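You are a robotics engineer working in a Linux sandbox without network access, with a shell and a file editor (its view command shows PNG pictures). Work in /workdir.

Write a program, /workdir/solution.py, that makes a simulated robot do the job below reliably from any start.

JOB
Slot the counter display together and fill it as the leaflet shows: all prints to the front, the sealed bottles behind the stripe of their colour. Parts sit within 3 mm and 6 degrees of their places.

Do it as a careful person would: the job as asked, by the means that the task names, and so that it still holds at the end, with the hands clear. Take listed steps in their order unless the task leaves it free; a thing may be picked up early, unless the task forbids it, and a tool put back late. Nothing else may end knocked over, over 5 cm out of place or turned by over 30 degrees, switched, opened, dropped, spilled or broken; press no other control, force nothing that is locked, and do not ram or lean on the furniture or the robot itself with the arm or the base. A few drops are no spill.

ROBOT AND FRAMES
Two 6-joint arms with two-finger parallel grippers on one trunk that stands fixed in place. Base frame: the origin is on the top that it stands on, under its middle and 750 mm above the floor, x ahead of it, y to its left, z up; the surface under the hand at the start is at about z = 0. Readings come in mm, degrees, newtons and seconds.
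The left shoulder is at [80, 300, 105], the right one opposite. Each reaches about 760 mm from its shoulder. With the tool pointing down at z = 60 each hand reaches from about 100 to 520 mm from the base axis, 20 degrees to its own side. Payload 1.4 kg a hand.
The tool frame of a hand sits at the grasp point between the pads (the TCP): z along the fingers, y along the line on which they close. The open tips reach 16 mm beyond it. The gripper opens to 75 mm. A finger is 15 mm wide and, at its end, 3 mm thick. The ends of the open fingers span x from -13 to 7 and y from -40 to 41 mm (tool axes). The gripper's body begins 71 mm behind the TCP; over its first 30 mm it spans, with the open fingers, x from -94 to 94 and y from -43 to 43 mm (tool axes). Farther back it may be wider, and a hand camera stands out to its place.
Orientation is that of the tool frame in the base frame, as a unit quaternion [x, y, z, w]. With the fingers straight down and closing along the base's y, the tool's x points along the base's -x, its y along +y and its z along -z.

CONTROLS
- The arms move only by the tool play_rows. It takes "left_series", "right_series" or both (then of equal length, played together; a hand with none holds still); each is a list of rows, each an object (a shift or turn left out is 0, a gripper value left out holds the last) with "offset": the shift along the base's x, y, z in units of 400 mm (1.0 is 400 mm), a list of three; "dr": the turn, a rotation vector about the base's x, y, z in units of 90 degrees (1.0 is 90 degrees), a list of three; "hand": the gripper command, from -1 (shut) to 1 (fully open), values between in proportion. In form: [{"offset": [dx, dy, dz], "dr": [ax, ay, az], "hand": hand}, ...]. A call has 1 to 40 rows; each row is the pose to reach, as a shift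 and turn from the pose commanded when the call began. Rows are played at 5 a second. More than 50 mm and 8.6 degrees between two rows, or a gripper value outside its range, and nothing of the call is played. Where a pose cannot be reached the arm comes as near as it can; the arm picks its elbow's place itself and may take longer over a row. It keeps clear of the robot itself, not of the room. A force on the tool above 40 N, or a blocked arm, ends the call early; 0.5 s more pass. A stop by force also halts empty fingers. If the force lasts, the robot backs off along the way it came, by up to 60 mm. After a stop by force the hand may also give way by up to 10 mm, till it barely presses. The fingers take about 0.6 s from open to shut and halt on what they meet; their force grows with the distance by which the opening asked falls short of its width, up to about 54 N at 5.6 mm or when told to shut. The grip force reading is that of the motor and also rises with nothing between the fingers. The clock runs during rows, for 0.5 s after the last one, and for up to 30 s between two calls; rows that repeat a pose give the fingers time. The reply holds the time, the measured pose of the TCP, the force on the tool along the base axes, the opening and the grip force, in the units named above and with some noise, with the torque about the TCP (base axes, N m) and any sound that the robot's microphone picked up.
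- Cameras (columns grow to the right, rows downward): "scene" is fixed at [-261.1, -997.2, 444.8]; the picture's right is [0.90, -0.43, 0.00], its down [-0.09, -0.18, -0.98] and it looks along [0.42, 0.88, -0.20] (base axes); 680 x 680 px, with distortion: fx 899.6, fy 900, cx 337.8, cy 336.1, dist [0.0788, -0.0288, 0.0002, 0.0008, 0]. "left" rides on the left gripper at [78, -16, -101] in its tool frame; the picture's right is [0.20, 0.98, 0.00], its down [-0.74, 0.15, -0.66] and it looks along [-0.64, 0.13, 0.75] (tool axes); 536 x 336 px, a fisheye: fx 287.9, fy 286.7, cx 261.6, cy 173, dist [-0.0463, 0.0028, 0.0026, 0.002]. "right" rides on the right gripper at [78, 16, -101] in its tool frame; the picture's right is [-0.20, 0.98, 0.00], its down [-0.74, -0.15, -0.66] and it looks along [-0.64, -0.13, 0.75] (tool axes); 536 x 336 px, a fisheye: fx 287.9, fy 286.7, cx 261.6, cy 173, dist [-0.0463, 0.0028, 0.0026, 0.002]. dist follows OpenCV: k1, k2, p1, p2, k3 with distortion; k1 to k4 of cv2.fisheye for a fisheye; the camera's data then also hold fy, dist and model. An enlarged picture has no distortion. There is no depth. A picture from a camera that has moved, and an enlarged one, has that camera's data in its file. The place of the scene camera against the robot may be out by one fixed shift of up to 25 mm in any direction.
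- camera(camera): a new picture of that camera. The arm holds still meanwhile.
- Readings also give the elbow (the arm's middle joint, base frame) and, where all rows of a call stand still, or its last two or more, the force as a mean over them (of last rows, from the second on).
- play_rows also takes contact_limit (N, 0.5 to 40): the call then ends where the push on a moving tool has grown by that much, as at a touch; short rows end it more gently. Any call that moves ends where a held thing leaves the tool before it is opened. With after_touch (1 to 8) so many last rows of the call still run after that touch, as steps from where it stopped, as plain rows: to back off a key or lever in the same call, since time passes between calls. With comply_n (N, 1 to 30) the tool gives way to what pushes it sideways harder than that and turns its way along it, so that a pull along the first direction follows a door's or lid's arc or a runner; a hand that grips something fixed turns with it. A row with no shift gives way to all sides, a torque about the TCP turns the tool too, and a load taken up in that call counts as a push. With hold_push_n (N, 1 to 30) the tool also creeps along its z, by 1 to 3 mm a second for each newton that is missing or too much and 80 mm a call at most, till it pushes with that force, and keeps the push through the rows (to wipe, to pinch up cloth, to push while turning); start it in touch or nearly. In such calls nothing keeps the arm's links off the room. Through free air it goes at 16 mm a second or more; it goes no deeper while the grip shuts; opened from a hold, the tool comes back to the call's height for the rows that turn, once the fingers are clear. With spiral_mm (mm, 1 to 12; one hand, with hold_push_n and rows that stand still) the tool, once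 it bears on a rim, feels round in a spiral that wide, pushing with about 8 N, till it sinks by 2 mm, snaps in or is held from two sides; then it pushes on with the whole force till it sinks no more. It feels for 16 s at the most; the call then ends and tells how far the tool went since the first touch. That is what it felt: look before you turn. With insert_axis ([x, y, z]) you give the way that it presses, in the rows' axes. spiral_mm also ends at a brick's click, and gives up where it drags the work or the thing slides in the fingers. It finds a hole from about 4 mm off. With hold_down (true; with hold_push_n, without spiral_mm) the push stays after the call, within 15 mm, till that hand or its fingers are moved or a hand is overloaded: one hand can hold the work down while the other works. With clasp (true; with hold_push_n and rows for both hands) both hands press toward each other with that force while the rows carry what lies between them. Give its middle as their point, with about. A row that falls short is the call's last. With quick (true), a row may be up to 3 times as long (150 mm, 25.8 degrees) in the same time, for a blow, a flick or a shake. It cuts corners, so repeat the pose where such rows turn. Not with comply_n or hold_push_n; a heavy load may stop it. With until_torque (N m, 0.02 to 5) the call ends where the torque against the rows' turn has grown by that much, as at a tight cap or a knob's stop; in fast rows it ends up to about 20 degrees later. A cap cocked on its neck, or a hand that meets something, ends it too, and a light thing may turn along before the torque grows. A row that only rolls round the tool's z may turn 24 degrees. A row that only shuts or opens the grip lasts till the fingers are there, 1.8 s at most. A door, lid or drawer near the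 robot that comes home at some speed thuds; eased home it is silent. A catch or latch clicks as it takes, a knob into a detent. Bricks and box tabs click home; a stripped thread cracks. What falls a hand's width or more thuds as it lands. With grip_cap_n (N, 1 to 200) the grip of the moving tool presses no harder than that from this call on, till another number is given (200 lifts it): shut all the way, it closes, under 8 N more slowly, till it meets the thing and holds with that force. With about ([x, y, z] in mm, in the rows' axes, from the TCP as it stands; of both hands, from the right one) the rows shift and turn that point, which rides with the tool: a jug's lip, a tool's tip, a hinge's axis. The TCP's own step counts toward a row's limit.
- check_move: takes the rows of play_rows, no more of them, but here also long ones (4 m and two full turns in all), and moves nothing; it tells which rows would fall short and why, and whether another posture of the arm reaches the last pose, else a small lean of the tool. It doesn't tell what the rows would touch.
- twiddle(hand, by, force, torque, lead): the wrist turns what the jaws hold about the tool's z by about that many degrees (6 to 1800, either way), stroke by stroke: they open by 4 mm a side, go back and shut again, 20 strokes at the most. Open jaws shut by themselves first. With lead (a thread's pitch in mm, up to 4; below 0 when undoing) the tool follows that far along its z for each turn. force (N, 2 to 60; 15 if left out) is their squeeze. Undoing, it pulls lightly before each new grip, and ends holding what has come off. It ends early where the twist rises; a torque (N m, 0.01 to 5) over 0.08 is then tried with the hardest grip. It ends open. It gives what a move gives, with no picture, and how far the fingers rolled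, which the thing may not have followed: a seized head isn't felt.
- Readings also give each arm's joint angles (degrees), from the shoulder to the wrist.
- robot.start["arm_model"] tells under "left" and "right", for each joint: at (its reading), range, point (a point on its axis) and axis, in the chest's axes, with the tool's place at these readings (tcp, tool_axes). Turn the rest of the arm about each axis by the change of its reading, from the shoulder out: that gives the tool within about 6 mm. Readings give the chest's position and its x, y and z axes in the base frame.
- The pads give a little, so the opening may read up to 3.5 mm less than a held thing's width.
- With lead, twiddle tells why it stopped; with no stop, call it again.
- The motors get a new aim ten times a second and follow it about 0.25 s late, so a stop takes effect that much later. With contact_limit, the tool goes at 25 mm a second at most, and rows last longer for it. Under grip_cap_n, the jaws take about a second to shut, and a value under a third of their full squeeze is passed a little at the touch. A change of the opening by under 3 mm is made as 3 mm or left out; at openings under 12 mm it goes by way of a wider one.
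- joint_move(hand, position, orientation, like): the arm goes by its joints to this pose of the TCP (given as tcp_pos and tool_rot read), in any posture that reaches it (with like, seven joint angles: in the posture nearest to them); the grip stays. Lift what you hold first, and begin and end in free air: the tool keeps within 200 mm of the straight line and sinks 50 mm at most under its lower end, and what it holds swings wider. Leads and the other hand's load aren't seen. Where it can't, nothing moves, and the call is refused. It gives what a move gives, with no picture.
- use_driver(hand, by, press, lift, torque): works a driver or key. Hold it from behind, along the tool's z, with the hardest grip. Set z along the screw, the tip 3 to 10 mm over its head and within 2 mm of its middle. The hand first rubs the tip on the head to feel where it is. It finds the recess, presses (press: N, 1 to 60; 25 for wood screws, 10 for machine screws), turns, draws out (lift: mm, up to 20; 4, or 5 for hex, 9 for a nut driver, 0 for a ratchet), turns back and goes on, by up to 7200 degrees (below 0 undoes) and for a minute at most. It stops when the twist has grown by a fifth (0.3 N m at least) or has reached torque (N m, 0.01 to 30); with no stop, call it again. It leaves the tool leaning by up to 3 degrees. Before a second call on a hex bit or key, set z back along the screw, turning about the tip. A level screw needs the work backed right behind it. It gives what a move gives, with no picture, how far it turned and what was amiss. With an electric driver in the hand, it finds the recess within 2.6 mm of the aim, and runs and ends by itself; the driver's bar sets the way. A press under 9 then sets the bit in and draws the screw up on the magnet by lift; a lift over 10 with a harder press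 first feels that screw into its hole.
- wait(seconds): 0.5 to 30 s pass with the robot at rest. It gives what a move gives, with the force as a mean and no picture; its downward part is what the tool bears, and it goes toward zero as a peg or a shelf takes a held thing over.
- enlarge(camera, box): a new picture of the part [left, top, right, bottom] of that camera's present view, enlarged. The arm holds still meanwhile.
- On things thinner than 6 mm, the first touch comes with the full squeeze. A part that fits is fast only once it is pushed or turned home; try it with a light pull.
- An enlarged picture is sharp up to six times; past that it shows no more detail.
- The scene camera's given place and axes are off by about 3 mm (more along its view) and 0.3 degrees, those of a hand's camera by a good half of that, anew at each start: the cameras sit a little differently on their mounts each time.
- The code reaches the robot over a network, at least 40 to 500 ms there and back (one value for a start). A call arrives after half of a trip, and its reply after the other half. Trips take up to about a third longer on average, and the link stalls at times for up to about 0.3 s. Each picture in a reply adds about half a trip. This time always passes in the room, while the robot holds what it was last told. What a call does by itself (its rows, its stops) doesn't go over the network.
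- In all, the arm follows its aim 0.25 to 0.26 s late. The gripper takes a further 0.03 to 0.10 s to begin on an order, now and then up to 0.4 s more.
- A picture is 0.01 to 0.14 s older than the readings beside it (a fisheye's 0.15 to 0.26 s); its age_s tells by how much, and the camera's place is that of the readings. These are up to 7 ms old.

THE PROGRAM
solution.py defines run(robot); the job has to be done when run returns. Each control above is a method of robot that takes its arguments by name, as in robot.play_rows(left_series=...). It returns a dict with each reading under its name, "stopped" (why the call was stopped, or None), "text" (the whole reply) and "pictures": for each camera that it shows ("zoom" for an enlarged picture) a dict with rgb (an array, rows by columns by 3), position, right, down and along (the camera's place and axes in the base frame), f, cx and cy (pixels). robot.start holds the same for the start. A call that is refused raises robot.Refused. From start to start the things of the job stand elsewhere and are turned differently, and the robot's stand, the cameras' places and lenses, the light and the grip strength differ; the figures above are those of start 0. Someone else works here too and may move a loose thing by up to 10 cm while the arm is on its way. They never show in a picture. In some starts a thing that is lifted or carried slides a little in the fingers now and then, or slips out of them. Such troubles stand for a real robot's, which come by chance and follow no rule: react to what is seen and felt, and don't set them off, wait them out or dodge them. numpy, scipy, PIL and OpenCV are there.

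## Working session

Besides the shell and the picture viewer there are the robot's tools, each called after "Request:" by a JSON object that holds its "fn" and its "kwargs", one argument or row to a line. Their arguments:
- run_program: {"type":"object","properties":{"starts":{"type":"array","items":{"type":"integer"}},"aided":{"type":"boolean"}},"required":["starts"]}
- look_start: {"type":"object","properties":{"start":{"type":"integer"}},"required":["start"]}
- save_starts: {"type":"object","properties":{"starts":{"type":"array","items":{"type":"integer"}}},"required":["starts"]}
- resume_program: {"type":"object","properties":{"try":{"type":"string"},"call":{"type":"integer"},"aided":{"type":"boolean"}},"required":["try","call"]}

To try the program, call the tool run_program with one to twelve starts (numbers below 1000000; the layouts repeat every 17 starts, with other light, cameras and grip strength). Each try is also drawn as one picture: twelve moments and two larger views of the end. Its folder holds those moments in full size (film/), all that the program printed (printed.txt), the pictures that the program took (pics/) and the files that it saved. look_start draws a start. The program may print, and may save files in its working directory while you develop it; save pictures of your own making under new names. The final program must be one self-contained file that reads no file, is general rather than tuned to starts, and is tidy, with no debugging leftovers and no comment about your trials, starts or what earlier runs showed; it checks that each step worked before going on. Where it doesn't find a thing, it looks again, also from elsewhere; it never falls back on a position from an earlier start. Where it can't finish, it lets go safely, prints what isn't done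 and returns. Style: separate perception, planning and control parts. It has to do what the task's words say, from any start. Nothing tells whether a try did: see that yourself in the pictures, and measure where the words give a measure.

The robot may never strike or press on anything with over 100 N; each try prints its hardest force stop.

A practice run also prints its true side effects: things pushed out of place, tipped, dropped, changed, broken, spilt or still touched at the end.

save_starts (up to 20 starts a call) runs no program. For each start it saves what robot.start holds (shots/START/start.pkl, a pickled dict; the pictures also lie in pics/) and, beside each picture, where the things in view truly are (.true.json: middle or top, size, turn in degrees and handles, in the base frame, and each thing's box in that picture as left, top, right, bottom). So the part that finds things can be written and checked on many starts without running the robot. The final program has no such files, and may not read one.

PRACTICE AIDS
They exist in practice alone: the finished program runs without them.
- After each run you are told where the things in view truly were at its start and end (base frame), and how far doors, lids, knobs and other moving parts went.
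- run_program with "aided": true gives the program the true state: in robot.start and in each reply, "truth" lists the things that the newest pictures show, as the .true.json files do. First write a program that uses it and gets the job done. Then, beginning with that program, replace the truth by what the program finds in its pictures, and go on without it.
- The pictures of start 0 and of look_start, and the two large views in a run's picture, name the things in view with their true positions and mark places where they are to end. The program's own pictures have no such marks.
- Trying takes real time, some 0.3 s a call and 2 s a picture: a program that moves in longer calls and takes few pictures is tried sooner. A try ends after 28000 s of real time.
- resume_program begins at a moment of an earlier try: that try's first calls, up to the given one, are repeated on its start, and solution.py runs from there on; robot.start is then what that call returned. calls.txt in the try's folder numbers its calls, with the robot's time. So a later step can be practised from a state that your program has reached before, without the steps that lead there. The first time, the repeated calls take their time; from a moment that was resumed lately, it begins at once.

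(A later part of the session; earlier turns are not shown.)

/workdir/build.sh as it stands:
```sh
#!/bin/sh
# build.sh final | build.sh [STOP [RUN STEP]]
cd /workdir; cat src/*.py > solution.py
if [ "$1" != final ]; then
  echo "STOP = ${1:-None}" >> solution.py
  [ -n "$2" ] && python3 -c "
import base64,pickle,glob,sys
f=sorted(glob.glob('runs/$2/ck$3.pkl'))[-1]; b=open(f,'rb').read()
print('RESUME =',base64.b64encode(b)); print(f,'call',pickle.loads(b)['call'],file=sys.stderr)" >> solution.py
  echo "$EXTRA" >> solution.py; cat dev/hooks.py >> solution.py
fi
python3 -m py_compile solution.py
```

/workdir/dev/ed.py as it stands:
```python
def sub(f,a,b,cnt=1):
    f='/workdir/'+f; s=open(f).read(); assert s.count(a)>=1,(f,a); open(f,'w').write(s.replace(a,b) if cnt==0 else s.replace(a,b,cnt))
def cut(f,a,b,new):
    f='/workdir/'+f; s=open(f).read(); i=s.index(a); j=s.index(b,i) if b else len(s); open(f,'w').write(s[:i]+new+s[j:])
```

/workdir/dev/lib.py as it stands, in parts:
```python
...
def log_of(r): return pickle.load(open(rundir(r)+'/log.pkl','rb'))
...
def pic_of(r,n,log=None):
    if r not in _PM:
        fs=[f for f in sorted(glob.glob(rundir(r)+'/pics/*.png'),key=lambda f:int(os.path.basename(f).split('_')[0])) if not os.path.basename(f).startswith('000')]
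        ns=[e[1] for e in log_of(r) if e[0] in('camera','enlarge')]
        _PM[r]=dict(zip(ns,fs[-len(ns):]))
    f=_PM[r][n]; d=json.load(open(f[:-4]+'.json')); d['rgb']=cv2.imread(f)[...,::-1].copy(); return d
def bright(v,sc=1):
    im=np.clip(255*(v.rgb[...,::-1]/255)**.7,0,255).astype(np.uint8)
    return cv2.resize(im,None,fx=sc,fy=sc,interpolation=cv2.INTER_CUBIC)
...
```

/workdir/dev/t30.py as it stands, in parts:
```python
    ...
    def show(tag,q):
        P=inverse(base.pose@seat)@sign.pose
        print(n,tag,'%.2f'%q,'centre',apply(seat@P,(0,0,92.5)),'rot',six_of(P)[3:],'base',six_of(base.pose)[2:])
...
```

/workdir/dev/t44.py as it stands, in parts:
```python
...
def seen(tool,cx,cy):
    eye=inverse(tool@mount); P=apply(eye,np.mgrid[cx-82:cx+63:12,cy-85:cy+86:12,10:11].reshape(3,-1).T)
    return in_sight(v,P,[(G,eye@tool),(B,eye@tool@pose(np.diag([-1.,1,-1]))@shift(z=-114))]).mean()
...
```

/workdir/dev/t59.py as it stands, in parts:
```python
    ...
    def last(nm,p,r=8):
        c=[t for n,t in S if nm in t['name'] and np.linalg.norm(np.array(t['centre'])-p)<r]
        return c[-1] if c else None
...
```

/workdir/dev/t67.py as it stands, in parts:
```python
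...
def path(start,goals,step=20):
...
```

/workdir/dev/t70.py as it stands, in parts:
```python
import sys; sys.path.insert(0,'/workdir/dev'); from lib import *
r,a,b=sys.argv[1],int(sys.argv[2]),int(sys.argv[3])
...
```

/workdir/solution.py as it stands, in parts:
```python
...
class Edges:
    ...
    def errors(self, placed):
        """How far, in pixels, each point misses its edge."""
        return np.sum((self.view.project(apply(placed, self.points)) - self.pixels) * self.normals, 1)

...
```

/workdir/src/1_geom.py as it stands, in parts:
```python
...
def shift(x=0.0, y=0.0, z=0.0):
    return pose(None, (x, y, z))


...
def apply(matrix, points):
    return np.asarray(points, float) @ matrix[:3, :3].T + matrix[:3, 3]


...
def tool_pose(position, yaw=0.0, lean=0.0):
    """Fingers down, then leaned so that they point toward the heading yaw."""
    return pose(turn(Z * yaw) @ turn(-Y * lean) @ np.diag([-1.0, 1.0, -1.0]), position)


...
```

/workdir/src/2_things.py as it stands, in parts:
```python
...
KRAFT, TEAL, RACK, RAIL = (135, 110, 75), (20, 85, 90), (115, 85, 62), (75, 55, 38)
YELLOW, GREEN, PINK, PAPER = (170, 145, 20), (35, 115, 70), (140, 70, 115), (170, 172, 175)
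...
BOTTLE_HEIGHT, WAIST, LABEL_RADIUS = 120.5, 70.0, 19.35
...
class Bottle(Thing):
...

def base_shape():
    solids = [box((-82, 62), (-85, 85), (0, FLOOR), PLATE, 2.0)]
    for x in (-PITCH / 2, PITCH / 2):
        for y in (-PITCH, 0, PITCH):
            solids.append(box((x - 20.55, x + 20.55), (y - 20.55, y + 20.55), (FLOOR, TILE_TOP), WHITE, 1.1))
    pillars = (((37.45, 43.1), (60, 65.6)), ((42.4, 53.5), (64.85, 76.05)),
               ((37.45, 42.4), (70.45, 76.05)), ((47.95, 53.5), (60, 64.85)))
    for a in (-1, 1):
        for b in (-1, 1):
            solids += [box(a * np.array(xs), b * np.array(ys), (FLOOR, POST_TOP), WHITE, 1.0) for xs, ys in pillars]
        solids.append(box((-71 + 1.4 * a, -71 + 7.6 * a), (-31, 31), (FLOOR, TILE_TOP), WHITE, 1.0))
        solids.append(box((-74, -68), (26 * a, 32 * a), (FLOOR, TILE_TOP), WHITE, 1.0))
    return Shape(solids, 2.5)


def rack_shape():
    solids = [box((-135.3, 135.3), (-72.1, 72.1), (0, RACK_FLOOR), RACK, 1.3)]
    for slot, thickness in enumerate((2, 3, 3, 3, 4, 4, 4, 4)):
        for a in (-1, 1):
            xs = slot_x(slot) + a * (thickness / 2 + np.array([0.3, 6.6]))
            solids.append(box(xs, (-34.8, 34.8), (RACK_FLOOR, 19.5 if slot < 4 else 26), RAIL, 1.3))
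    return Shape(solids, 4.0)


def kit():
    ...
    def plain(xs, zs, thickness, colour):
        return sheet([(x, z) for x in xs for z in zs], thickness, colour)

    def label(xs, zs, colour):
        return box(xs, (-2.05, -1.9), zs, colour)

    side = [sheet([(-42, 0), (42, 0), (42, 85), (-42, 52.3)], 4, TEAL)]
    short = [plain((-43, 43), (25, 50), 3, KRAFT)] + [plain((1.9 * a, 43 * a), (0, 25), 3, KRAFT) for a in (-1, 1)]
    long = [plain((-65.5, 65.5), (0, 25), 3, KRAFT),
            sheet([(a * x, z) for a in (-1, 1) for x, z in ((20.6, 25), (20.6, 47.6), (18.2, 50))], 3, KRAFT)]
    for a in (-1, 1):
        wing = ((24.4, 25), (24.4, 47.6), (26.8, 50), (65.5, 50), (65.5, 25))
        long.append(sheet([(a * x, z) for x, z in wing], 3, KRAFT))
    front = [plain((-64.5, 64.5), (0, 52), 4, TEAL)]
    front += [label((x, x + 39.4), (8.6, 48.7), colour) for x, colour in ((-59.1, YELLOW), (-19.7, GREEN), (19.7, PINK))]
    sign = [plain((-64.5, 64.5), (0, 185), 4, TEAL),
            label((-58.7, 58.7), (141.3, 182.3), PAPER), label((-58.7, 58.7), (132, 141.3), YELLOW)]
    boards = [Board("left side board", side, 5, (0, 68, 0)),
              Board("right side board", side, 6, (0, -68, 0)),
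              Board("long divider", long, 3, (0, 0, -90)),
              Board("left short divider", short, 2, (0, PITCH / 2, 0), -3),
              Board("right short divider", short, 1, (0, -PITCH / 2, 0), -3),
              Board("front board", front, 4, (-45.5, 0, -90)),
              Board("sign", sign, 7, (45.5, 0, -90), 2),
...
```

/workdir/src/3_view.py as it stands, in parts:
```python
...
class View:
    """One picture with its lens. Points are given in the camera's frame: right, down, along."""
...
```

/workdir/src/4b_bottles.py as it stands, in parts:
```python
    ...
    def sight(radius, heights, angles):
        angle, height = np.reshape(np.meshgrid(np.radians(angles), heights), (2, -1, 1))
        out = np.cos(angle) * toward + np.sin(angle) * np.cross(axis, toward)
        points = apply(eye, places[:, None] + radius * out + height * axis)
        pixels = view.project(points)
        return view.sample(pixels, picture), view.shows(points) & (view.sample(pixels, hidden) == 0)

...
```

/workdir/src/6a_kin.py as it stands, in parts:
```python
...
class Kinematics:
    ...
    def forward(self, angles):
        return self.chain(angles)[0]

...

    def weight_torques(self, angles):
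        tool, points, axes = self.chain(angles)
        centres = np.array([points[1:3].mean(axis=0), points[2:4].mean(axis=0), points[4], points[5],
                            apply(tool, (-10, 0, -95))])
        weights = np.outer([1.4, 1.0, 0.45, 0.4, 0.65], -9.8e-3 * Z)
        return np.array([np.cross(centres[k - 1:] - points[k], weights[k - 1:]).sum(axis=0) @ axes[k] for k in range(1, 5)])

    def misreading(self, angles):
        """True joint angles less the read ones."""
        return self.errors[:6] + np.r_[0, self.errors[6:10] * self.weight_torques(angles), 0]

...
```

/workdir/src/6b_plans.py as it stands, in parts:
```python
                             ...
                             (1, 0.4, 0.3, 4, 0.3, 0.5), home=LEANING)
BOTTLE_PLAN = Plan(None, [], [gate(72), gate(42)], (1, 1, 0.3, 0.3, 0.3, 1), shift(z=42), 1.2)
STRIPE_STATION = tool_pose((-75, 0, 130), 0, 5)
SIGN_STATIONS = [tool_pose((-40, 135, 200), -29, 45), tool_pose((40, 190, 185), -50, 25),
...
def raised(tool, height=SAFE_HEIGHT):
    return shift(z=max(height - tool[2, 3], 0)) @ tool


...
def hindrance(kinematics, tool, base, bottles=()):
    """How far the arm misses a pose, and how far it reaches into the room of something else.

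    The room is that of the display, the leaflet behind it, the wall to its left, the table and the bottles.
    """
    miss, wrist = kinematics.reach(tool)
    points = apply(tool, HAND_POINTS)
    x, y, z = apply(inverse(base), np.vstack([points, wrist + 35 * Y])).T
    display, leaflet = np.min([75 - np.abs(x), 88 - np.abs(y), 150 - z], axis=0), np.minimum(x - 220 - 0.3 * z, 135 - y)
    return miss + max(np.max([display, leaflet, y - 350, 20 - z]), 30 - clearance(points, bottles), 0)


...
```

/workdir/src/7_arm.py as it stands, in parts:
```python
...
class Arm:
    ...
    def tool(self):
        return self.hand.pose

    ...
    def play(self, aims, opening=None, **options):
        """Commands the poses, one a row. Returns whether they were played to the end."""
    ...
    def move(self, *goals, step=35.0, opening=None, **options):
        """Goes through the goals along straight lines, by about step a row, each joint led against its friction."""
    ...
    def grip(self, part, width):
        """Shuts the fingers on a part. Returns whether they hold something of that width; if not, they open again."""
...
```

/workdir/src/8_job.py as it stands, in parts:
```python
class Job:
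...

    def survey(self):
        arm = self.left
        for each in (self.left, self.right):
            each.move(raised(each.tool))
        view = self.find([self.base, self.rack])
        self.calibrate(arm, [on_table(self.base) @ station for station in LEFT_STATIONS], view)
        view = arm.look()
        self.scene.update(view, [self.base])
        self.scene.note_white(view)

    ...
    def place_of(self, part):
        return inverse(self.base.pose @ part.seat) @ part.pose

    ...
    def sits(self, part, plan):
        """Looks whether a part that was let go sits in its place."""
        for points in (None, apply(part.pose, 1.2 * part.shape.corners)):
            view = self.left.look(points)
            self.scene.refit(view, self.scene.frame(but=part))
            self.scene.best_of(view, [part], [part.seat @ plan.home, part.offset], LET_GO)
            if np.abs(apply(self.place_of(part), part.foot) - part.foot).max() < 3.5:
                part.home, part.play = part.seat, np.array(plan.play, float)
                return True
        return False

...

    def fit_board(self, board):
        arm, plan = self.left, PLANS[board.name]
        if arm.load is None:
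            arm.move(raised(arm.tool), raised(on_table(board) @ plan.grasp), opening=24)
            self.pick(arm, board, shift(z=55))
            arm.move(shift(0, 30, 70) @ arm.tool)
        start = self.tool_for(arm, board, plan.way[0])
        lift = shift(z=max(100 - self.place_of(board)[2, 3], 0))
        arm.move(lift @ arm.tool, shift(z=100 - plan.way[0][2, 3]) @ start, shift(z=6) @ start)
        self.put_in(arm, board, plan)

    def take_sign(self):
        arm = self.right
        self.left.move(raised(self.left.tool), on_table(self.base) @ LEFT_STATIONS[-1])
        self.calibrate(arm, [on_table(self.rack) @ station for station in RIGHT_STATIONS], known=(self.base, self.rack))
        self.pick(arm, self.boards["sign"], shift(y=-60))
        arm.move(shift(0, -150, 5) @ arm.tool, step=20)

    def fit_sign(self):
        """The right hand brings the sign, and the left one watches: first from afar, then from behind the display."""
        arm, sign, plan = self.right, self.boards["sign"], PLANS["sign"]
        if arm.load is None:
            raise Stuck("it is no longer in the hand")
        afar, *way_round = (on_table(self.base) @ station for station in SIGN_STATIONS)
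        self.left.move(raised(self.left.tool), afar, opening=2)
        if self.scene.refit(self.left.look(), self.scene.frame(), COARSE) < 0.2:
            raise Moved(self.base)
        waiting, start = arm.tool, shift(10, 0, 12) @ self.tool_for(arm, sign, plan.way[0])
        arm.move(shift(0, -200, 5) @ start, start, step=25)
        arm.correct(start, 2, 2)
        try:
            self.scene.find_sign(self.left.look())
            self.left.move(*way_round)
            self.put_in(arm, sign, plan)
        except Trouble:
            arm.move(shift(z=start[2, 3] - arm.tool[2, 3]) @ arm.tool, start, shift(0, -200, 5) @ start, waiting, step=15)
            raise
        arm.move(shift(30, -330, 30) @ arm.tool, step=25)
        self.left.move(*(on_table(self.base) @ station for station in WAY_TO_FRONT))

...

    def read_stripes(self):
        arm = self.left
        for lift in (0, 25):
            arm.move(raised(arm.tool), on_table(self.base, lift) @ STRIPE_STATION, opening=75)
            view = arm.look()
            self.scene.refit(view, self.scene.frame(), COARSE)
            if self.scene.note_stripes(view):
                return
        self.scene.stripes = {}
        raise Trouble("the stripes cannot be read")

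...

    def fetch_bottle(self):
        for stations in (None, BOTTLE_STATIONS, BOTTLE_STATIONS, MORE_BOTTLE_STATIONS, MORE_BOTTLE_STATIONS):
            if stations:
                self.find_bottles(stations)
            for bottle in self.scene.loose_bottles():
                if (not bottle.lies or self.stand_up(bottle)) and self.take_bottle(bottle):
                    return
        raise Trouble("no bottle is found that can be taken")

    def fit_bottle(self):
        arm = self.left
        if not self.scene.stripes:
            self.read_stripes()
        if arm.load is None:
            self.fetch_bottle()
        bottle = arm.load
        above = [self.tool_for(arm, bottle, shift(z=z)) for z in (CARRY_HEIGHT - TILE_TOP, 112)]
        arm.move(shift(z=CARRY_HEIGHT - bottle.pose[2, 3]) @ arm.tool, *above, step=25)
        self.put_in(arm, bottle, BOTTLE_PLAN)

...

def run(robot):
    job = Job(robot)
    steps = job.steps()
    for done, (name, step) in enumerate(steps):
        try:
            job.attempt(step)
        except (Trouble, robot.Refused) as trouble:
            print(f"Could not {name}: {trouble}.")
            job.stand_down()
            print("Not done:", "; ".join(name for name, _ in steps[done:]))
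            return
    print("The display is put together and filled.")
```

```bash
cd /workdir && python3 - <<'E'
import sys; sys.path.insert(0,'dev')
from ed import *
J='src/8_job.py'; P='src/6b_plans.py'
sub(J,"if np.abs(apply(self.place_of(part), part.foot) - part.foot).max() < 3.5:","if np.all(np.abs(apply(self.place_of(part), part.foot) - part.foot) < SEATED):")
sub(P,'''STRIPE_STATION =''','''SEATED = (4.5, 4, 5.5)               # a part that is seen so near its place lies within the walls of its seat
STRIPE_STATION =''')
sub(P,"(1, 1, 0.3, 0.3, 0.3, 1), shift(z=42), 1.2)","(1, 1, 0.3, 0.3, 0.3, 1), shift(z=42), 1.2, shift(-1))")
sub(P,"np.vstack([points, wrist + 35 * Y])","np.vstack([points, wrist + 35 * Y, wrist + 75 * X])")
E
./build.sh final; OMP_NUM_THREADS=1 python3 dev/t67.py 0 | cut -c1-175; sed -n 110,179p src/1_geom.py; cat src/3_view.py
```

```text
418 366  160  1.7s  | g[7] w 391 537 miss 0 0 jump 6 8 end 0.0 0.0 | g[] w 447 485 miss 0 0 jump 4 10 end 0.0 0.0 at [0. 0.] h -50
428 484    0  2.0s  | g[0] w 501 528 miss 0 0 jump 5 6 end 0.0 0.0 | g[] w 434 473 miss 0 0 jump 5 11 end 0.0 0.0 at [0. 0.] h -64
348 439  -68  1.8s  | g[0] w 447 532 miss 0 0 jump 7 6 end 0.0 0.0 | g[] w 442 481 miss 0 0 jump 4 10 end 0.0 0.0 at [0. 0.] h -51
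305 377 -105  2.1s  | g[21] w 505 561 miss 0 0 jump 5 7 end 0.0 0.0 | g[] w 451 491 miss 0 0 jump 4 10 end 0.0 0.0 at [0. 0.] h -49
338 499  180  3.0s  | g[1] w 520 527 miss 0 0 jump 6 7 end 0.0 0.0 | g[] w 428 464 miss 0 0 jump 5 9 end 0.0 0.0 at [-50.   0.] h -42
368 418 -165  2.1s  | g[1] w 451 560 miss 0 0 jump 5 7 end 0.0 0.0 | g[] w 457 497 miss 0 0 jump 5 10 end 0.0 0.0 at [-17.   0.] h -60
194 516  148  1.7s  | g[1] w 532 552 miss 0 0 jump 7 7 end 0.0 0.0 | g[] w 449 488 miss 0 0 jump 5 11 end 0.0 0.0 at [-14.  -6.] h -62
359 501   15  1.9s  | g[0] w 527 544 miss 0 0 jump 6 6 end 0.0 0.0 | g[] w 452 490 miss 0 0 jump 5 11 end 0.0 0.0 at [0. 0.] h -62
451 516 -179  2.2s  | g[7] w 536 535 miss 0 0 jump 6 8 end 0.0 0.0 | g[] w 434 471 miss 0 0 jump 4 9 end 0.0 0.0 at [-25.   0.] h -41
430 376   82  1.6s  | g[0] w 399 512 miss 0 0 jump 7 7 end 0.0 0.0 | g[] w 427 463 miss 0 0 jump 5 9 end 0.0 0.0 at [-50.  -6.] h -42
239 525   14  1.9s  | g[2] w 558 555 miss 0 0 jump 6 6 end 0.0 0.0 | g[] w 425 461 miss 0 0 jump 5 9 end 0.0 0.0 at [-50.   0.] h -43
273 446 -169  1.8s  | g[1] w 478 520 miss 0 0 jump 6 7 end 0.0 0.0 | g[] w 430 464 miss 0 0 jump 4 8 end 0.0 0.0 at [-50.   0.] h -30
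224 490   52  1.8s  | g[0] w 532 539 miss 0 0 jump 4 6 end 0.0 0.0 | g[] w 456 493 miss 0 0 jump 5 9 end 0.0 0.0 at [17.  0.] h -38
362 439  178  1.9s  | g[1] w 454 525 miss 0 0 jump 6 7 end 0.0 0.0 | g[] w 426 462 miss 0 0 jump 5 9 end 0.0 0.0 at [-50.   0.] h -43
464 493   54  1.8s  | g[0] w 522 522 miss 0 0 jump 6 5 end 0.0 0.0 | g[] w 436 471 miss 0 0 jump 4 8 end 0.0 0.0 at [-13.  -7.] h -29
382 440 -131  1.7s  | g[1] w 514 525 miss 0 0 jump 6 7 end 0.0 0.0 | g[] w 426 462 miss 0 0 jump 5 9 end 0.0 0.0 at [-13.  -7.] h -43
392 464  -68  1.6s  | g[4] w 473 525 miss 0 0 jump 7 6 end 0.0 0.0 | g[] w 431 469 miss 0 0 jump 5 11 end 0.0 0.0 at [11.  6.] h -65
326 530  156  1.6s  | g[3] w 542 553 miss 0 0 jump 6 7 end 0.0 0.0 | g[] w 443 481 miss 0 0 jump 5 10 end 0.0 0.0 at [0. 0.] h -52
290 472  -64  1.6s  | g[6] w 477 506 miss 0 0 jump 6 6 end 0.0 0.0 | g[] w 433 466 miss 0 0 jump 4 8 end 0.0 0.0 at [-37.  -7.] h -31
356 430  -39  1.6s  | g[0] w 440 536 miss 0 0 jump 6 6 end 0.0 0.0 | g[] w 442 481 miss 0 0 jump 5 10 end 0.0 0.0 at [0. 0.] h -63
439 410   44  1.7s  | g[4] w 443 534 miss 0 0 jump 6 6 end 0.0 0.0 | g[] w 439 478 miss 0 0 jump 5 10 end 0.0 0.0 at [33.  0.] h -63
213 519  103  1.6s  | g[2] w 562 548 miss 0 0 jump 6 6 end 0.0 0.0 | g[] w 442 478 miss 0 0 jump 5 9 end 0.0 0.0 at [0. 0.] h -39
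257 527 -158  1.9s  | g[43] w 527 540 miss 0 0 jump 4 7 end 0.0 0.0 | g[] w 454 492 miss 0 0 jump 4 8 end 0.0 0.0 at [-13.  -6.] h -35
284 397  -17  1.6s  | g[0] w 409 517 miss 0 0 jump 6 6 end 0.0 0.0 | g[] w 423 461 miss 0 0 jump 5 11 end 0.0 0.0 at [13.  7.] h -66
412 411 -161  1.8s  | g[1] w 447 533 miss 0 0 jump 4 7 end 0.0 0.0 | g[] w 431 468 miss 0 0 jump 5 10 end 0.0 0.0 at [0. 0.] h -54
303 405 -147  1.7s  | g[1] w 463 527 miss 0 0 jump 4 7 end 0.0 0.0 | g[] w 429 465 miss 0 0 jump 5 9 end 0.0 0.0 at [-50.   0.] h -42
352 423   61  1.5s  | g[10] w 513 526 miss 0 0 jump 5 7 end 0.0 0.0 | g[] w 436 474 miss 0 0 jump 4 10 end 0.0 0.0 at [33.  0.] h -52
245 539  -48  1.5s  NONE
219 483  153  1.5s  | g[0] w 526 545 miss 0 0 jump 7 6 end 0.0 0.0 | g[] w 435 471 miss 0 0 jump 5 9 end 0.0 0.0 at [0. 0.] h -41
313 541    0  1.9s  | g[18] w 544 532 miss 0 0 jump 5 7 end 0.0 0.0 | g[] w 430 468 miss 0 0 jump 5 10 end 0.0 0.0 at [ 0. -6.] h -65
        for i in range(len(self.planes)):
            for j in range(i):
                ends = self.corners[on_plane[:, i] & on_plane[:, j]]
                if len(ends) == 2:
                    self.edges.append((ends[0], ends[1], self.planes[i, :3], self.planes[j, :3]))


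def box(xs, ys, zs, colour, radius=0.0):
    return Solid([(x, y, z) for x in xs for y in ys for z in zs], colour, radius)


class Shape:
    """A rigid group of solids, with points spread along their edges."""

    by_tint = False      # whether its outline is told by colour alone, whatever the brightness behind it

    def __init__(self, solids, spacing=3.0, least=2):
        self.solids = solids
        faces = max(len(solid.planes) for solid in solids)
        self.planes = np.array([np.resize(solid.planes, (faces, 4)) for solid in solids], np.float32)
        self.colours = np.array([solid.colour for solid in solids], float)
        self.corners = np.vstack([solid.corners for solid in solids])
        self.middle = (self.corners.min(axis=0) + self.corners.max(axis=0)) / 2
        self.extent = np.linalg.norm(self.corners - self.middle, axis=1).max()
        rows = []
        for index, solid in enumerate(solids):
            for start, end, normal_a, normal_b in solid.edges:
                length = np.linalg.norm(end - start)
                margin = min(solid.radius + 0.7, 0.4 * length)
                count = max(least, round((length - 2 * margin) / spacing)) if length > 0.3 else 0
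                for along in np.linspace(margin, length - margin, count):
                    tangent = (end - start) / length
                    point, beside = start + along * tangent, 0.02 * (normal_a - normal_b)
                    if solid.radius or not any(self.holds(point + side, solid.colour) for side in (beside, -beside)):
                        rows.append(np.r_[point, tangent, normal_a, normal_b, solid.radius, index])
        rows = np.array(rows)
        self.points, self.tangents = rows[:, 0:3], rows[:, 3:6]
        self.normals_a, self.normals_b = rows[:, 6:9], rows[:, 9:12]
        self.radii, self.owners = rows[:, 12], rows[:, 13].astype(int)

    def holds(self, point, colour):
        """Whether a point lies inside a solid of that colour: an edge beside such a point is a seam that does not show."""
        return np.any(np.all(self.planes @ np.r_[point, 1] < 0, axis=1) & np.all(self.colours == colour, axis=1))

    def cast(self, origin, directions):
        """For each ray: the distance to the first solid met (inf if none), that solid, and the face's normal."""
        normals = self.planes[..., :3]
        height = normals @ origin.astype(np.float32) + self.planes[..., 3]
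        slope = (directions.astype(np.float32) @ normals.reshape(-1, 3).T).reshape(-1, *height.shape)
        slope[np.abs(slope) < 1e-7] = 1e-7
        reach = -height / slope
        entries = np.where(slope < 0, reach, -np.inf)
        entry, leave = entries.max(axis=2), np.where(slope > 0, reach, np.inf).min(axis=2)
        entry = np.where((entry < leave) & (entry > 0), entry, np.inf)
        solid = entry.argmin(axis=1)
        rays = np.arange(len(directions))
        return entry[rays, solid], solid, normals[solid, entries[rays, solid].argmax(axis=1)]

    def outline(self, eye):
        """The edge points that face the eye, moved onto the rounding; with the side on which each looks outward."""
        sight = unit(eye - self.points)
        facing_a, facing_b = np.sum(sight * self.normals_a, 1), np.sum(sight * self.normals_b, 1)
        middle = self.normals_a + self.normals_b
        axis = self.points - middle * (self.radii / (1 + np.sum(self.normals_a * self.normals_b, 1)))[:, None]
        across = unit(np.cross(self.tangents, sight))
        across *= np.where(np.sum(across * middle, 1) < 0, -1, 1)[:, None]
        crease = np.minimum(facing_a, facing_b) > 0.03
        points = axis + self.radii[:, None] * np.where(crease[:, None], unit(middle), across)
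        return points, across, crease, np.maximum(facing_a, facing_b) > 0.03


# ======================================================================================
# Perception
# ======================================================================================

class View:
    """One picture with its lens. Points are given in the camera's frame: right, down, along."""

    def __init__(self, picture):
        self.rgb = np.asarray(picture["rgb"], np.float32)
        self.height, self.width = self.rgb.shape[:2]
        self.focal = np.array([picture["f"], picture.get("fy", picture["f"])], float)
        self.centre = np.array([picture["cx"], picture["cy"]], float)
        self.model = picture.get("model") if "dist" in picture else None
        self.dist = np.asarray(picture.get("dist", ()), float)
        axes = np.column_stack([picture["right"], picture["down"], picture["along"]])
        self.read_pose = pose(Rotation.from_matrix(axes).as_matrix(), picture["position"])
        self.pose = self.read_pose
        self.smooth = cv2.GaussianBlur(self.rgb, (0, 0), 0.7)

    def project(self, points):
        x, y, z = np.moveaxis(np.asarray(points, float), -1, 0)
        if self.model == "fisheye":
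            radius = np.maximum(np.hypot(x, y), 1e-9)
            angle = np.arctan2(radius, z)
            bent = np.minimum(angle, 1.3) ** 2
            scale = angle * (1 + bent * np.polyval(self.dist[::-1], bent)) / radius
            x, y = x * scale, y * scale
        else:
            z = np.maximum(z, 1e-3)
            x, y = x / z, y / z
            if self.model is not None:
                k1, k2, p1, p2, k3 = self.dist
                r2 = np.minimum(x * x + y * y, 2.0)
                scale = 1 + r2 * (k1 + r2 * (k2 + r2 * k3))
                x, y = (x * scale + 2 * p1 * x * y + p2 * (r2 + 2 * x * x),
                        y * scale + p1 * (r2 + 2 * y * y) + 2 * p2 * x * y)
        return np.stack([x, y], -1) * self.focal + self.centre

    def shows(self, points):
        pixels = self.project(points)
        return (points[..., 2] > 20) & np.all((pixels >= 3) & (pixels <= (self.width - 4, self.height - 4)), axis=-1)

    def over_table(self, points):
        """Which points are seen too flatly to have the table behind them."""
        return unit(points) @ self.pose[2, :3] > -self.pose[2, 3] / 800

    def sample(self, pixels, image=None):
        """Colours at an array (rows, columns, 2) of pixel places."""
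        pixels = np.clip(pixels, -10, 5000).astype(np.float32)
        return cv2.remap(self.smooth if image is None else image, pixels[..., 0], pixels[..., 1],
                         cv2.INTER_LINEAR, borderMode=cv2.BORDER_REPLICATE)

    def find_steps(self, pixels, normals, colours, either_way, reach):
        """Along each normal: where, near the pixel, the picture gains most of the colour; and how much."""
        if len(pixels) == 0:
            return np.zeros(0), np.zeros(0)
        offsets = np.arange(-np.ceil(reach) - 1, np.ceil(reach) + 1.1, 0.5)
        line = pixels[:, None] + offsets[None, :, None] * normals[:, None]
        along = (normals[:, ::-1] * (-1, 1))[:, None]
        profile = sum(self.sample(line + k * along) for k in (-1.2, 0.0, 1.2)) / 3
        rise = np.einsum("nsc,nc->ns", profile[:, 2:] - profile[:, :-2], colours)
        rise = np.where(either_way[:, None], np.abs(rise), rise)
        before, top, after, offsets = rise[:, :-2], rise[:, 1:-1], rise[:, 2:], offsets[2:-2]
        peaks = np.where((top >= before) & (top > after), top, 0)
        best = np.arange(len(pixels)), np.argmax(peaks * np.exp(-0.7 * (offsets / reach) ** 2), axis=1)
        bend = np.maximum(2 * top[best] - before[best] - after[best], 1e-6)
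        return offsets[best[1]] + np.clip(0.25 * (after[best] - before[best]) / bend, -0.25, 0.25), peaks[best]
```

```bash
cd /workdir && cat > dev/t71.py <<'E'
# things that moved between two sightings while no hand held anything
import sys,glob,pickle,numpy as np
for d in sorted(sum([glob.glob(f'/workdir/runs/{p}*') for p in sys.argv[1:]],[])):
    try: L=pickle.load(open(d+'/log.pkl','rb'))
    except Exception: continue
    first=None; seen=[]
    for name,n,kw,rep in L:
        if name=='fit': continue
        for t in rep.get('truth',[]):
            if 'centre' not in t: continue
            c=np.array(t['centre'])
            if ('spray' in t['name'] and 'button' not in t['name'] and 55<c[2]<66) or any(k in t['name'] for k in('tray','base','rack')):
                if not any(m==t['name'] and np.linalg.norm(c-p)<12 for m,p,_ in seen): seen.append((t['name'],c,n))
    late=[(m.replace('sealed ',''),p.round().tolist(),n) for m,p,n in seen if n>0]
    names={}
    for m,p,n in seen: names.setdefault(m,[]).append((p.round()[:2].tolist(),n))
    odd={m:v for m,v in names.items() if len(v)>(2 if 'sealed' in m else 1)}
    print(d.split('/')[-1],odd)
E
OMP_NUM_THREADS=1 python3 dev/t71.py 025 026 027 028 029 | cut -c1-260
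```

```text
025_start1 {}
025_start13 {}
025_start14 {}
025_start15 {'sprayer': [([395.0, -248.0], 36), ([472.0, -277.0], 62)]}
025_start16 {}
025_start17 {}
025_start24 {'sprayer': [([395.0, -248.0], 6), ([472.0, -277.0], 43)]}
025_start25 {}
025_start27 {}
025_start28 {}
025_start29 {}
026_start34 {}
026_start35 {}
026_start36 {}
026_start37 {}
026_start38 {}
026_start39 {'sprayer': [([472.0, -277.0], 33), ([395.0, -248.0], 39)]}
026_start40 {}
026_start41 {'sprayer': [([395.0, -248.0], 0), ([472.0, -277.0], 472)]}
026_start42 {'sprayer': [([472.0, -277.0], 39), ([395.0, -248.0], 43)]}
026_start43 {}
026_start44 {}
026_start45 {}
027_start45 {}
028_start46 {}
028_start47 {}
028_start48 {}
028_start49 {}
028_start50 {}
028_start51 {}
028_start52 {}
028_start53 {}
028_start54 {}
028_start56 {'sealed lemon spray': [([409.0, 480.0], 0), ([281.0, 407.0], 0), ([389.0, 478.0], 479)], 'board rack': [([352.0, 40.0], 17), ([353.0, 79.0], 544)], 'sprayer': [([395.0, -248.0], 39), ([472.0, -277.0], 43)]}
028_start57 {'sealed mint spray': [([280.0, 464.0], 0), ([426.0, 441.0], 0), ([292.0, 425.0], 350)]}
028_start59 {}
029_start60 {'sealed mint spray': [([266.0, 468.0], 0), ([457.0, 447.0], 0), ([316.0, 443.0], 464)]}
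029_start61 {'sealed rose spray': [([378.0, 406.0], 0), ([313.0, 487.0], 0), ([373.0, 422.0], 289)]}
029_start62 {'sealed lemon spray': [([416.0, 473.0], 0), ([280.0, 416.0], 0), ([344.0, 444.0], 494)]}
029_start63 {'sealed lemon spray': [([415.0, 487.0], 0), ([290.0, 408.0], 0), ([351.0, 447.0], 441)]}
029_start64 {'sealed mint spray': [([256.0, 483.0], 0), ([431.0, 331.0], 0), ([307.0, 454.0], 484)]}
029_start65 {'sealed rose spray': [([355.0, 408.0], 0), ([366.0, 473.0], 0), ([393.0, 424.0], 341)]}
029_start66 {'sealed rose spray': [([370.0, 424.0], 0), ([366.0, 489.0], 0), ([379.0, 449.0], 350)], 'sprayer': [([395.0, -248.0], 38), ([472.0, -277.0], 307)]}
029_start67 {'sprayer': [([472.0, -277.0], 39), ([395.0, -248.0], 43)]}
029_start68 {'sealed lemon spray': [([402.0, 499.0], 0), ([281.0, 415.0], 0), ([300.0, 447.0], 318)]}
029_start69 {'sealed lemon spray': [([413.0, 478.0], 0), ([322.0, 411.0], 0), ([354.0, 455.0], 473)]}
029_start70 {'sealed lemon spray': [([355.0, 531.0], 0), ([234.0, 447.0], 0), ([242.0, 435.0], 371)], 'sealed mint spray': [([225.0, 512.0], 0), ([459.0, 425.0], 0), ([284.0, 493.0], 439)]}
029_start71 {'sealed lemon spray': [([367.0, 481.0], 0), ([422.0, 325.0], 0), ([355.0, 476.0], 321)], 'sealed rose spray': [([299.0, 418.0], 0), ([301.0, 484.0], 0), ([348.0, 451.0], 448)], 'sprayer': [([395.0, -248.0], 6), ([472.0, -277.0], 44)]}
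```

View /workdir/runs/029_start64/film.png

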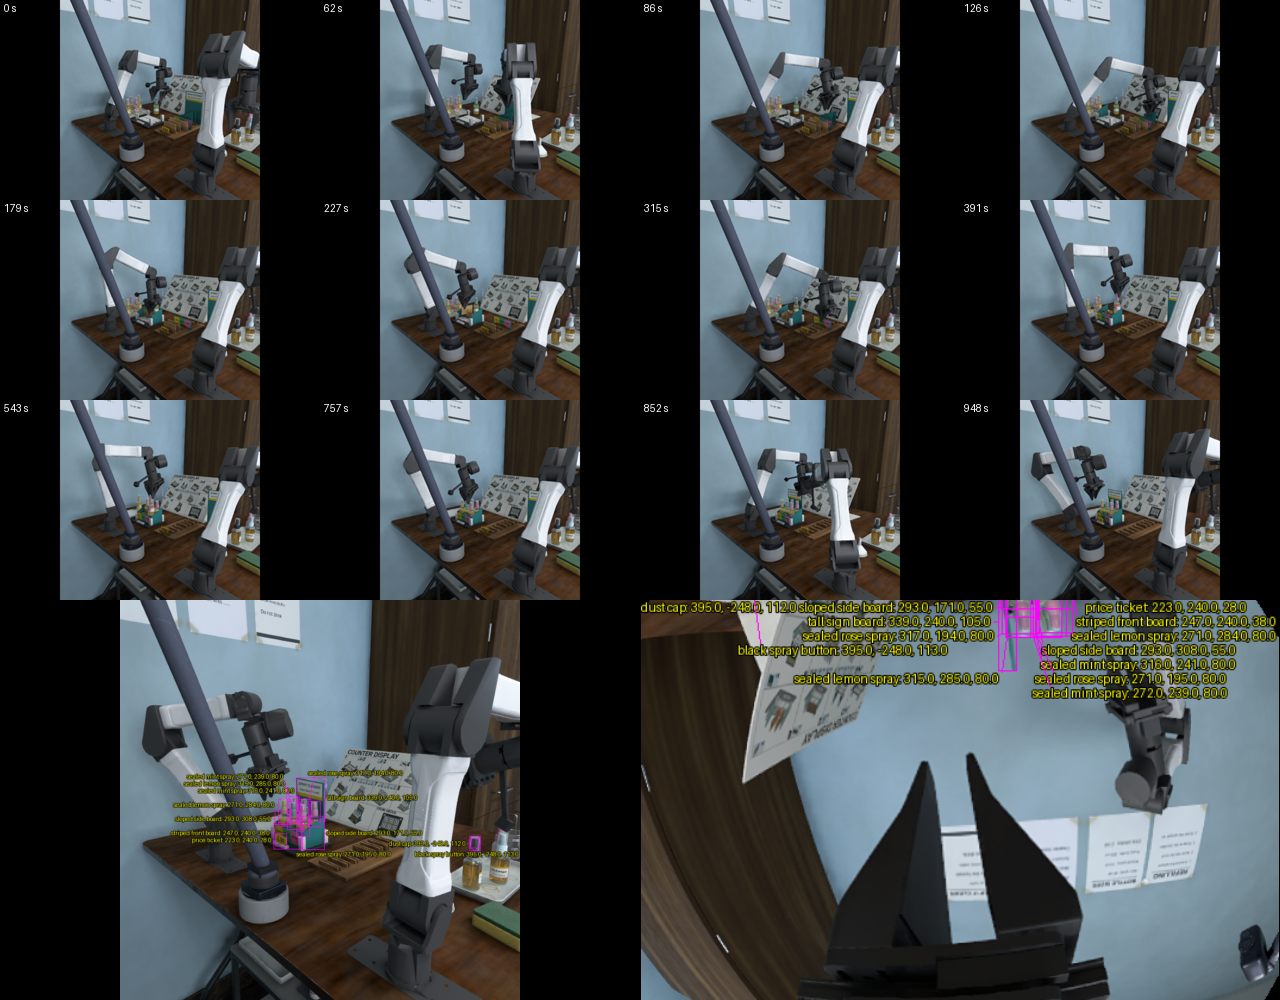

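```bash
cd /workdir && python3 - <<'E'
import sys; sys.path.insert(0,'/workdir/dev'); from lib import *
r='029_start64'; L=log_of(r); out={}
for name,n,kw,rep in L:
    if name=='enlarge':
        for t in rep.get('truth',[]):
            if 'sealed' in t['name'] and 135<t['centre'][2]<160 and t['centre'][0]<330: out.setdefault((t['name'],abs(t['yaw'])>90),(n,t['yaw']))
print(out); ims=[]
for k,(n,y) in sorted(out.items()):
    im=cv2.resize(bright(View(pic_of(r,n))),(520,520)); cv2.putText(im,'%s %g'%(k[0],y),(5,20),0,.7,(0,255,255),2); ims.append(im)
while len(ims)%3: ims.append(0*ims[0])
cv2.imwrite('v/a.png',np.vstack([np.hstack(ims[i:i+3]) for i in range(0,len(ims),3)]))
E
```

```text
{('sealed rose spray', True): (270, -180.0), ('sealed mint spray', False): (323, -1.0), ('sealed lemon spray', True): (354, 179.0), ('sealed rose spray', False): (384, 0.0), ('sealed lemon spray', False): (426, -1.0)}
```

View /workdir/v/a.png

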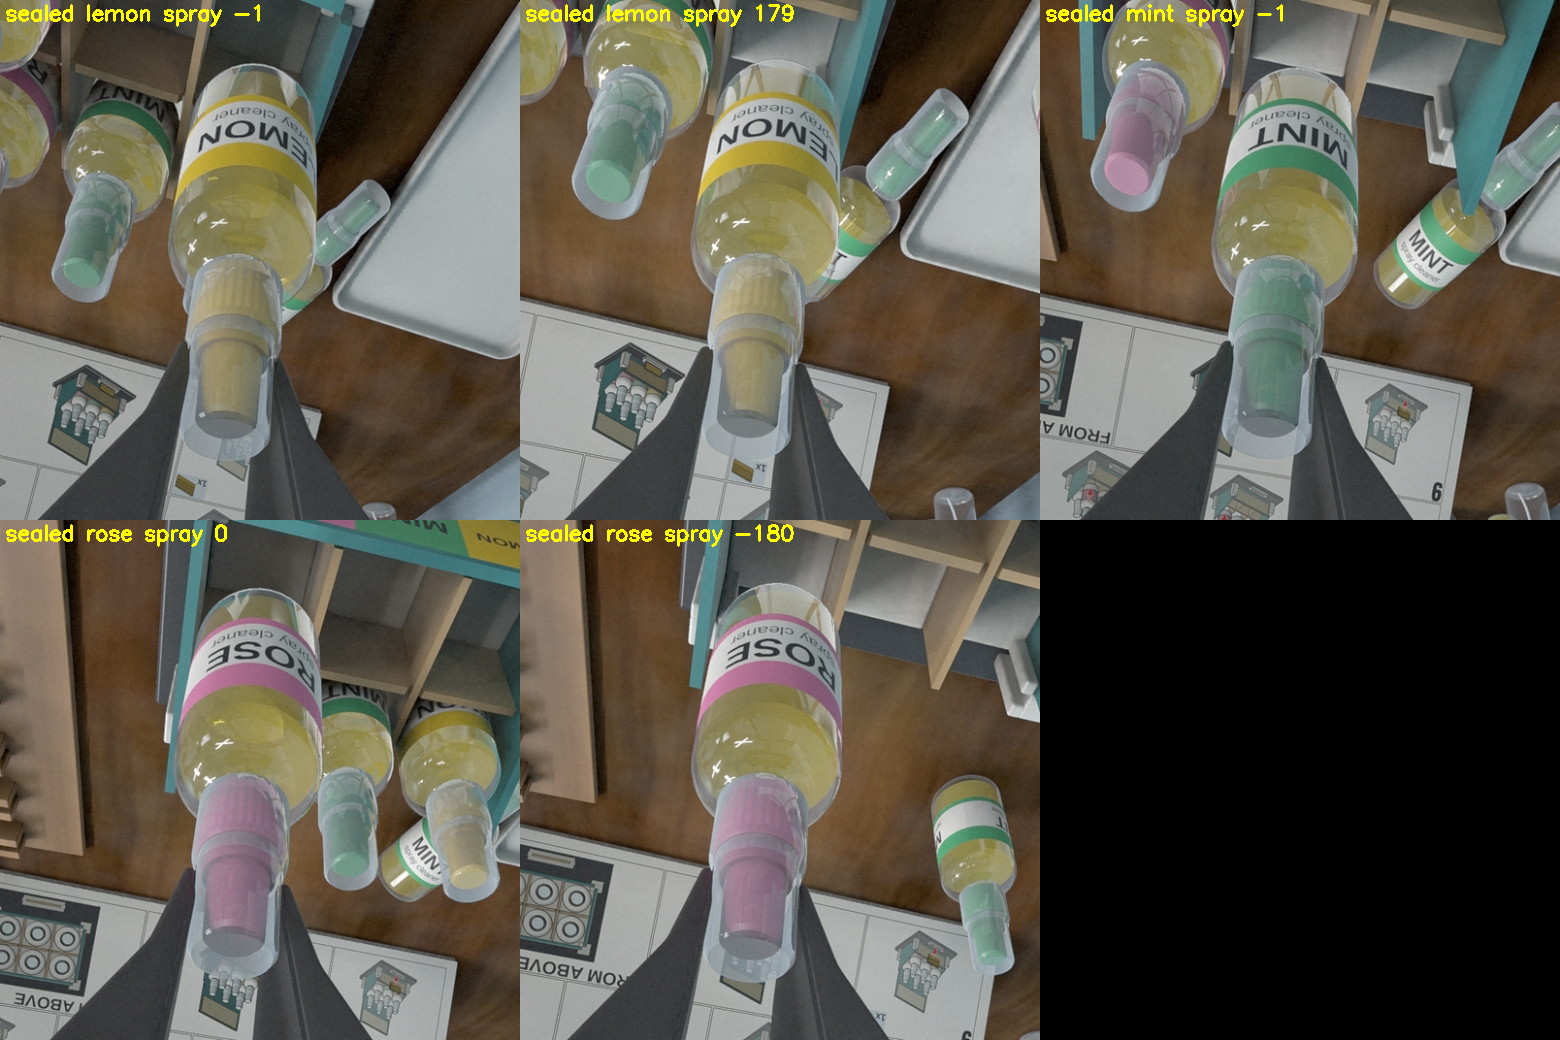

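```bash
cd /workdir && awk 'length>120{print FILENAME":"FNR": "length": "$0}' src/*.py; python3 - <<'E'
import ast,re,collections
s=open('solution.py').read(); t=ast.parse(s)
names=collections.Counter(re.findall(r'[A-Za-z_]\w*',re.sub(r'""".*?"""|#.*?\n',' ',s,flags=re.S)))
print([n for n,c in names.items() if c==1 and any(isinstance(x,(ast.FunctionDef,ast.ClassDef)) and x.name==n or isinstance(x,ast.Name) and x.id==n and isinstance(x.ctx,ast.Store) or isinstance(x,ast.Attribute) and x.attr==n and isinstance(x.ctx,ast.Store) or isinstance(x,ast.arg) and x.arg==n for x in ast.walk(t))])
for f in ast.walk(t):
    if isinstance(f,ast.FunctionDef):
        st={x.id for x in ast.walk(f) if isinstance(x,ast.Name) and isinstance(x.ctx,ast.Store)}|{a.arg for a in f.args.args}
        ld={x.id for x in ast.walk(f) if isinstance(x,ast.Name) and isinstance(x.ctx,ast.Load)}
        if st-ld-{'_','self'}: print(f.name,st-ld)
print([f.name for f in ast.walk(t) if isinstance(f,ast.FunctionDef) and not ast.get_docstring(f) and f.end_lineno-f.lineno>6])
E
```

```text
src/1_geom.py:151: 123:         """Whether a point lies inside a solid of that colour: an edge beside such a point is a seam that does not show."""
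src/2_things.py:15: 124: PRINTS = {"lemon": "06711110864443056433457036322363085333840",    # the word's ink, 0 to 9, every 3 degrees round the label
src/2_things.py:46: 121:         """The matrix that turns a small move of the thing into shares of its play. A held thing turns about the grip."""
src/2_things.py:180: 121:     front += [label((x, x + 39.4), (8.6, 48.7), colour) for x, colour in ((-59.1, YELLOW), (-19.7, GREEN), (19.7, PINK))]
src/4b_bottles.py:30: 124:     band, paper = sight(LABEL_RADIUS, (47, 51), (-50, -25, 0, 25, 50)), sight(LABEL_RADIUS, (30, 39), (-50, -25, 0, 25, 50))
src/5_scene.py:8: 123: # The play of a held part about the grip, its play if it has slid in the fingers, and how much better a slide has to agree.
src/5_scene.py:173: 122:         """Finds by how much the ticket leans to the front: its outline has to cover what is yellow. Returns that lean."""
src/5_scene.py:216: 121:         """The loose bottles, each given the next seat behind its stripe: in the order of these, but fallen ones last."""
src/6a_kin.py:26: 123:         self.displacement = shift(*errors[16:] + (self.tool - self.forward(self.rest + self.misreading(self.rest)))[:3, 3])
src/6a_kin.py:76: 124:         return np.array([np.cross(centres[k - 1:] - points[k], weights[k - 1:]).sum(axis=0) @ axes[k] for k in range(1, 5)])
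src/6b_plans.py:65: 123: BOTTLE_STATIONS = [tool_pose((40, 120, 175), 10, 10), tool_pose((80, 110, 170), 80, 10), tool_pose((-63, 120, 185), 50, 5)]
src/7_arm.py:80: 121:             picture = self.robot.enlarge(camera=self.side, box=np.r_[corner, corner + side].tolist())["pictures"]["zoom"]
src/8_job.py:220: 122:             arm.move(shift(z=start[2, 3] - arm.tool[2, 3]) @ arm.tool, start, shift(0, -200, 5) @ start, waiting, step=15)
['run']
['base_shape', 'run', '__init__', '__init__', '__init__', '__init__', 'project', 'best_near', '__init__', 'survey', 'fit_board', 'read_stripes', 'fetch_bottle', 'fit_bottle']
```

```bash
cd /workdir && python3 - <<'E'
import sys; sys.path.insert(0,'dev')
from ed import *
G='src/1_geom.py';T='src/2_things.py';B='src/4b_bottles.py';S='src/5_scene.py';K='src/6a_kin.py';P='src/6b_plans.py';A='src/7_arm.py';J='src/8_job.py'
sub(G,"an edge beside such a point is a seam that does not show.","an edge beside it is a seam that does not show.")
sub(T,'''PRINTS = {"lemon": "06711110864443056433457036322363085333840",    # the word's ink, 0 to 9, every 3 degrees round the label''','''PRINTS = {"lemon": "06711110864443056433457036322363085333840",    # the word's ink, 0 to 9, every 3 degrees''')
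sub(T,"The matrix that turns a small move of the thing into shares of its play. A held thing turns about the grip.","The matrix that turns a small move of the thing into shares of its play. If held, it turns about the grip.")
sub(T,'''    front = [plain((-64.5, 64.5), (0, 52), 4, TEAL)]
    front += [label((x, x + 39.4), (8.6, 48.7), colour) for x, colour in ((-59.1, YELLOW), (-19.7, GREEN), (19.7, PINK))]
''','''    stripes = (-59.1, YELLOW), (-19.7, GREEN), (19.7, PINK)
    front = [plain((-64.5, 64.5), (0, 52), 4, TEAL)] + [label((x, x + 39.4), (8.6, 48.7), ink) for x, ink in stripes]
''')
sub(T,'def base_shape():\n','def base_shape():\n    """The plate with its six tiles, its four corner posts and the ticket\'s holder."""\n')
sub(T,'def rack_shape():\n','def rack_shape():\n    """The plate with a pair of rails for each board."""\n')
sub(B,"    band, paper = sight(LABEL_RADIUS, (47, 51), (-50, -25, 0, 25, 50)), sight(LABEL_RADIUS, (30, 39), (-50, -25, 0, 25, 50))","    band, paper = (sight(LABEL_RADIUS, heights, (-50, -25, 0, 25, 50)) for heights in ((47, 51), (30, 39)))")
sub(S,"# The play of a held part about the grip, its play if it has slid in the fingers, and how much better a slide has to agree.","# The play of a held part about the grip, its play if it has slid, and how much better a slide has to agree.")
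sub(S,"Finds by how much the ticket leans to the front: its outline has to cover what is yellow. Returns that lean.","Finds and returns by how much the ticket leans to the front: its outline has to cover what is yellow.")
sub(S,"The loose bottles, each given the next seat behind its stripe: in the order of these, but fallen ones last.","The loose bottles, each given the next seat behind its stripe: in the seats' order, but fallen ones last.")
sub(K,"        self.displacement = shift(*errors[16:] + (self.tool - self.forward(self.rest + self.misreading(self.rest)))[:3, 3])","""        at_rest = self.forward(self.rest + self.misreading(self.rest))
        self.displacement = shift(*errors[16:] + (self.tool - at_rest)[:3, 3])""")
sub(K,"        return np.array([np.cross(centres[k - 1:] - points[k], weights[k - 1:]).sum(axis=0) @ axes[k] for k in range(1, 5)])","""        return np.array([np.cross(centres[k - 1:] - points[k], weights[k - 1:]).sum(axis=0) @ axes[k]
                         for k in range(1, 5)])""")
sub(K,'    def weight_torques(self, angles):\n','    def weight_torques(self, angles):\n        """What the arm\'s own weight puts on its four middle joints, in N m."""\n')
sub(P,"BOTTLE_STATIONS = [tool_pose((40, 120, 175), 10, 10), tool_pose((80, 110, 170), 80, 10), tool_pose((-63, 120, 185), 50, 5)]","""BOTTLE_STATIONS = [tool_pose((40, 120, 175), 10, 10), tool_pose((80, 110, 170), 80, 10),
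                   tool_pose((-63, 120, 185), 50, 5)]""")
sub(A,"""            picture = self.robot.enlarge(camera=self.side, box=np.r_[corner, corner + side].tolist())["pictures"]["zoom"]""","""            part = np.r_[corner, corner + side].tolist()
            picture = self.robot.enlarge(camera=self.side, box=part)["pictures"]["zoom"]""")
sub(J,"""        arm.move(shift(0, -200, 5) @ start, start, step=25)
""","""        beside = shift(0, -200, 5) @ start
        arm.move(beside, start, step=25)
""")
sub(J,"arm.move(shift(z=start[2, 3] - arm.tool[2, 3]) @ arm.tool, start, shift(0, -200, 5) @ start, waiting, step=15)","arm.move(raised(arm.tool, start[2, 3]), start, beside, waiting, step=15)")
sub(J,"    def survey(self):\n",'    def survey(self):\n        """Finds the base and the rack, and learns the left arm\'s errors from them."""\n')
sub(J,"    def fit_board(self, board):\n",'    def fit_board(self, board):\n        """The left hand takes a board from the rack, unless it holds it already, and puts it into its seat."""\n')
sub(J,"    def take_sign(self):\n",'    def take_sign(self):\n        """The right hand takes the sign by its edge and holds it aside till its turn comes."""\n')
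sub(J,"    def read_stripes(self):\n",'    def read_stripes(self):\n        """Looks at the front board\'s face."""\n')
sub(J,"    def fetch_bottle(self):\n",'    def fetch_bottle(self):\n        """Takes the next bottle. Where none is as it was last seen, it searches again, then from elsewhere."""\n')
sub(J,"    def fit_bottle(self):\n",'    def fit_bottle(self):\n        """Carries a bottle over the others and lowers it into its cell, with its print to the front."""\n')
sub(J,"def run(robot):\n",'def run(robot):\n    """Does the steps in their order. Where one cannot be done, lets go safely and prints what is left."""\n')
E
./build.sh final; awk 'length>120{print FILENAME":"FNR": "length}' src/*.py; sed -n 1,75p src/6b_plans.py >/dev/null; ./build.sh None; mkdir -p bak/src_030 && cp src/*.py bak/src_030/; grep -c "DROP={" solution.py
```

```text
0
```

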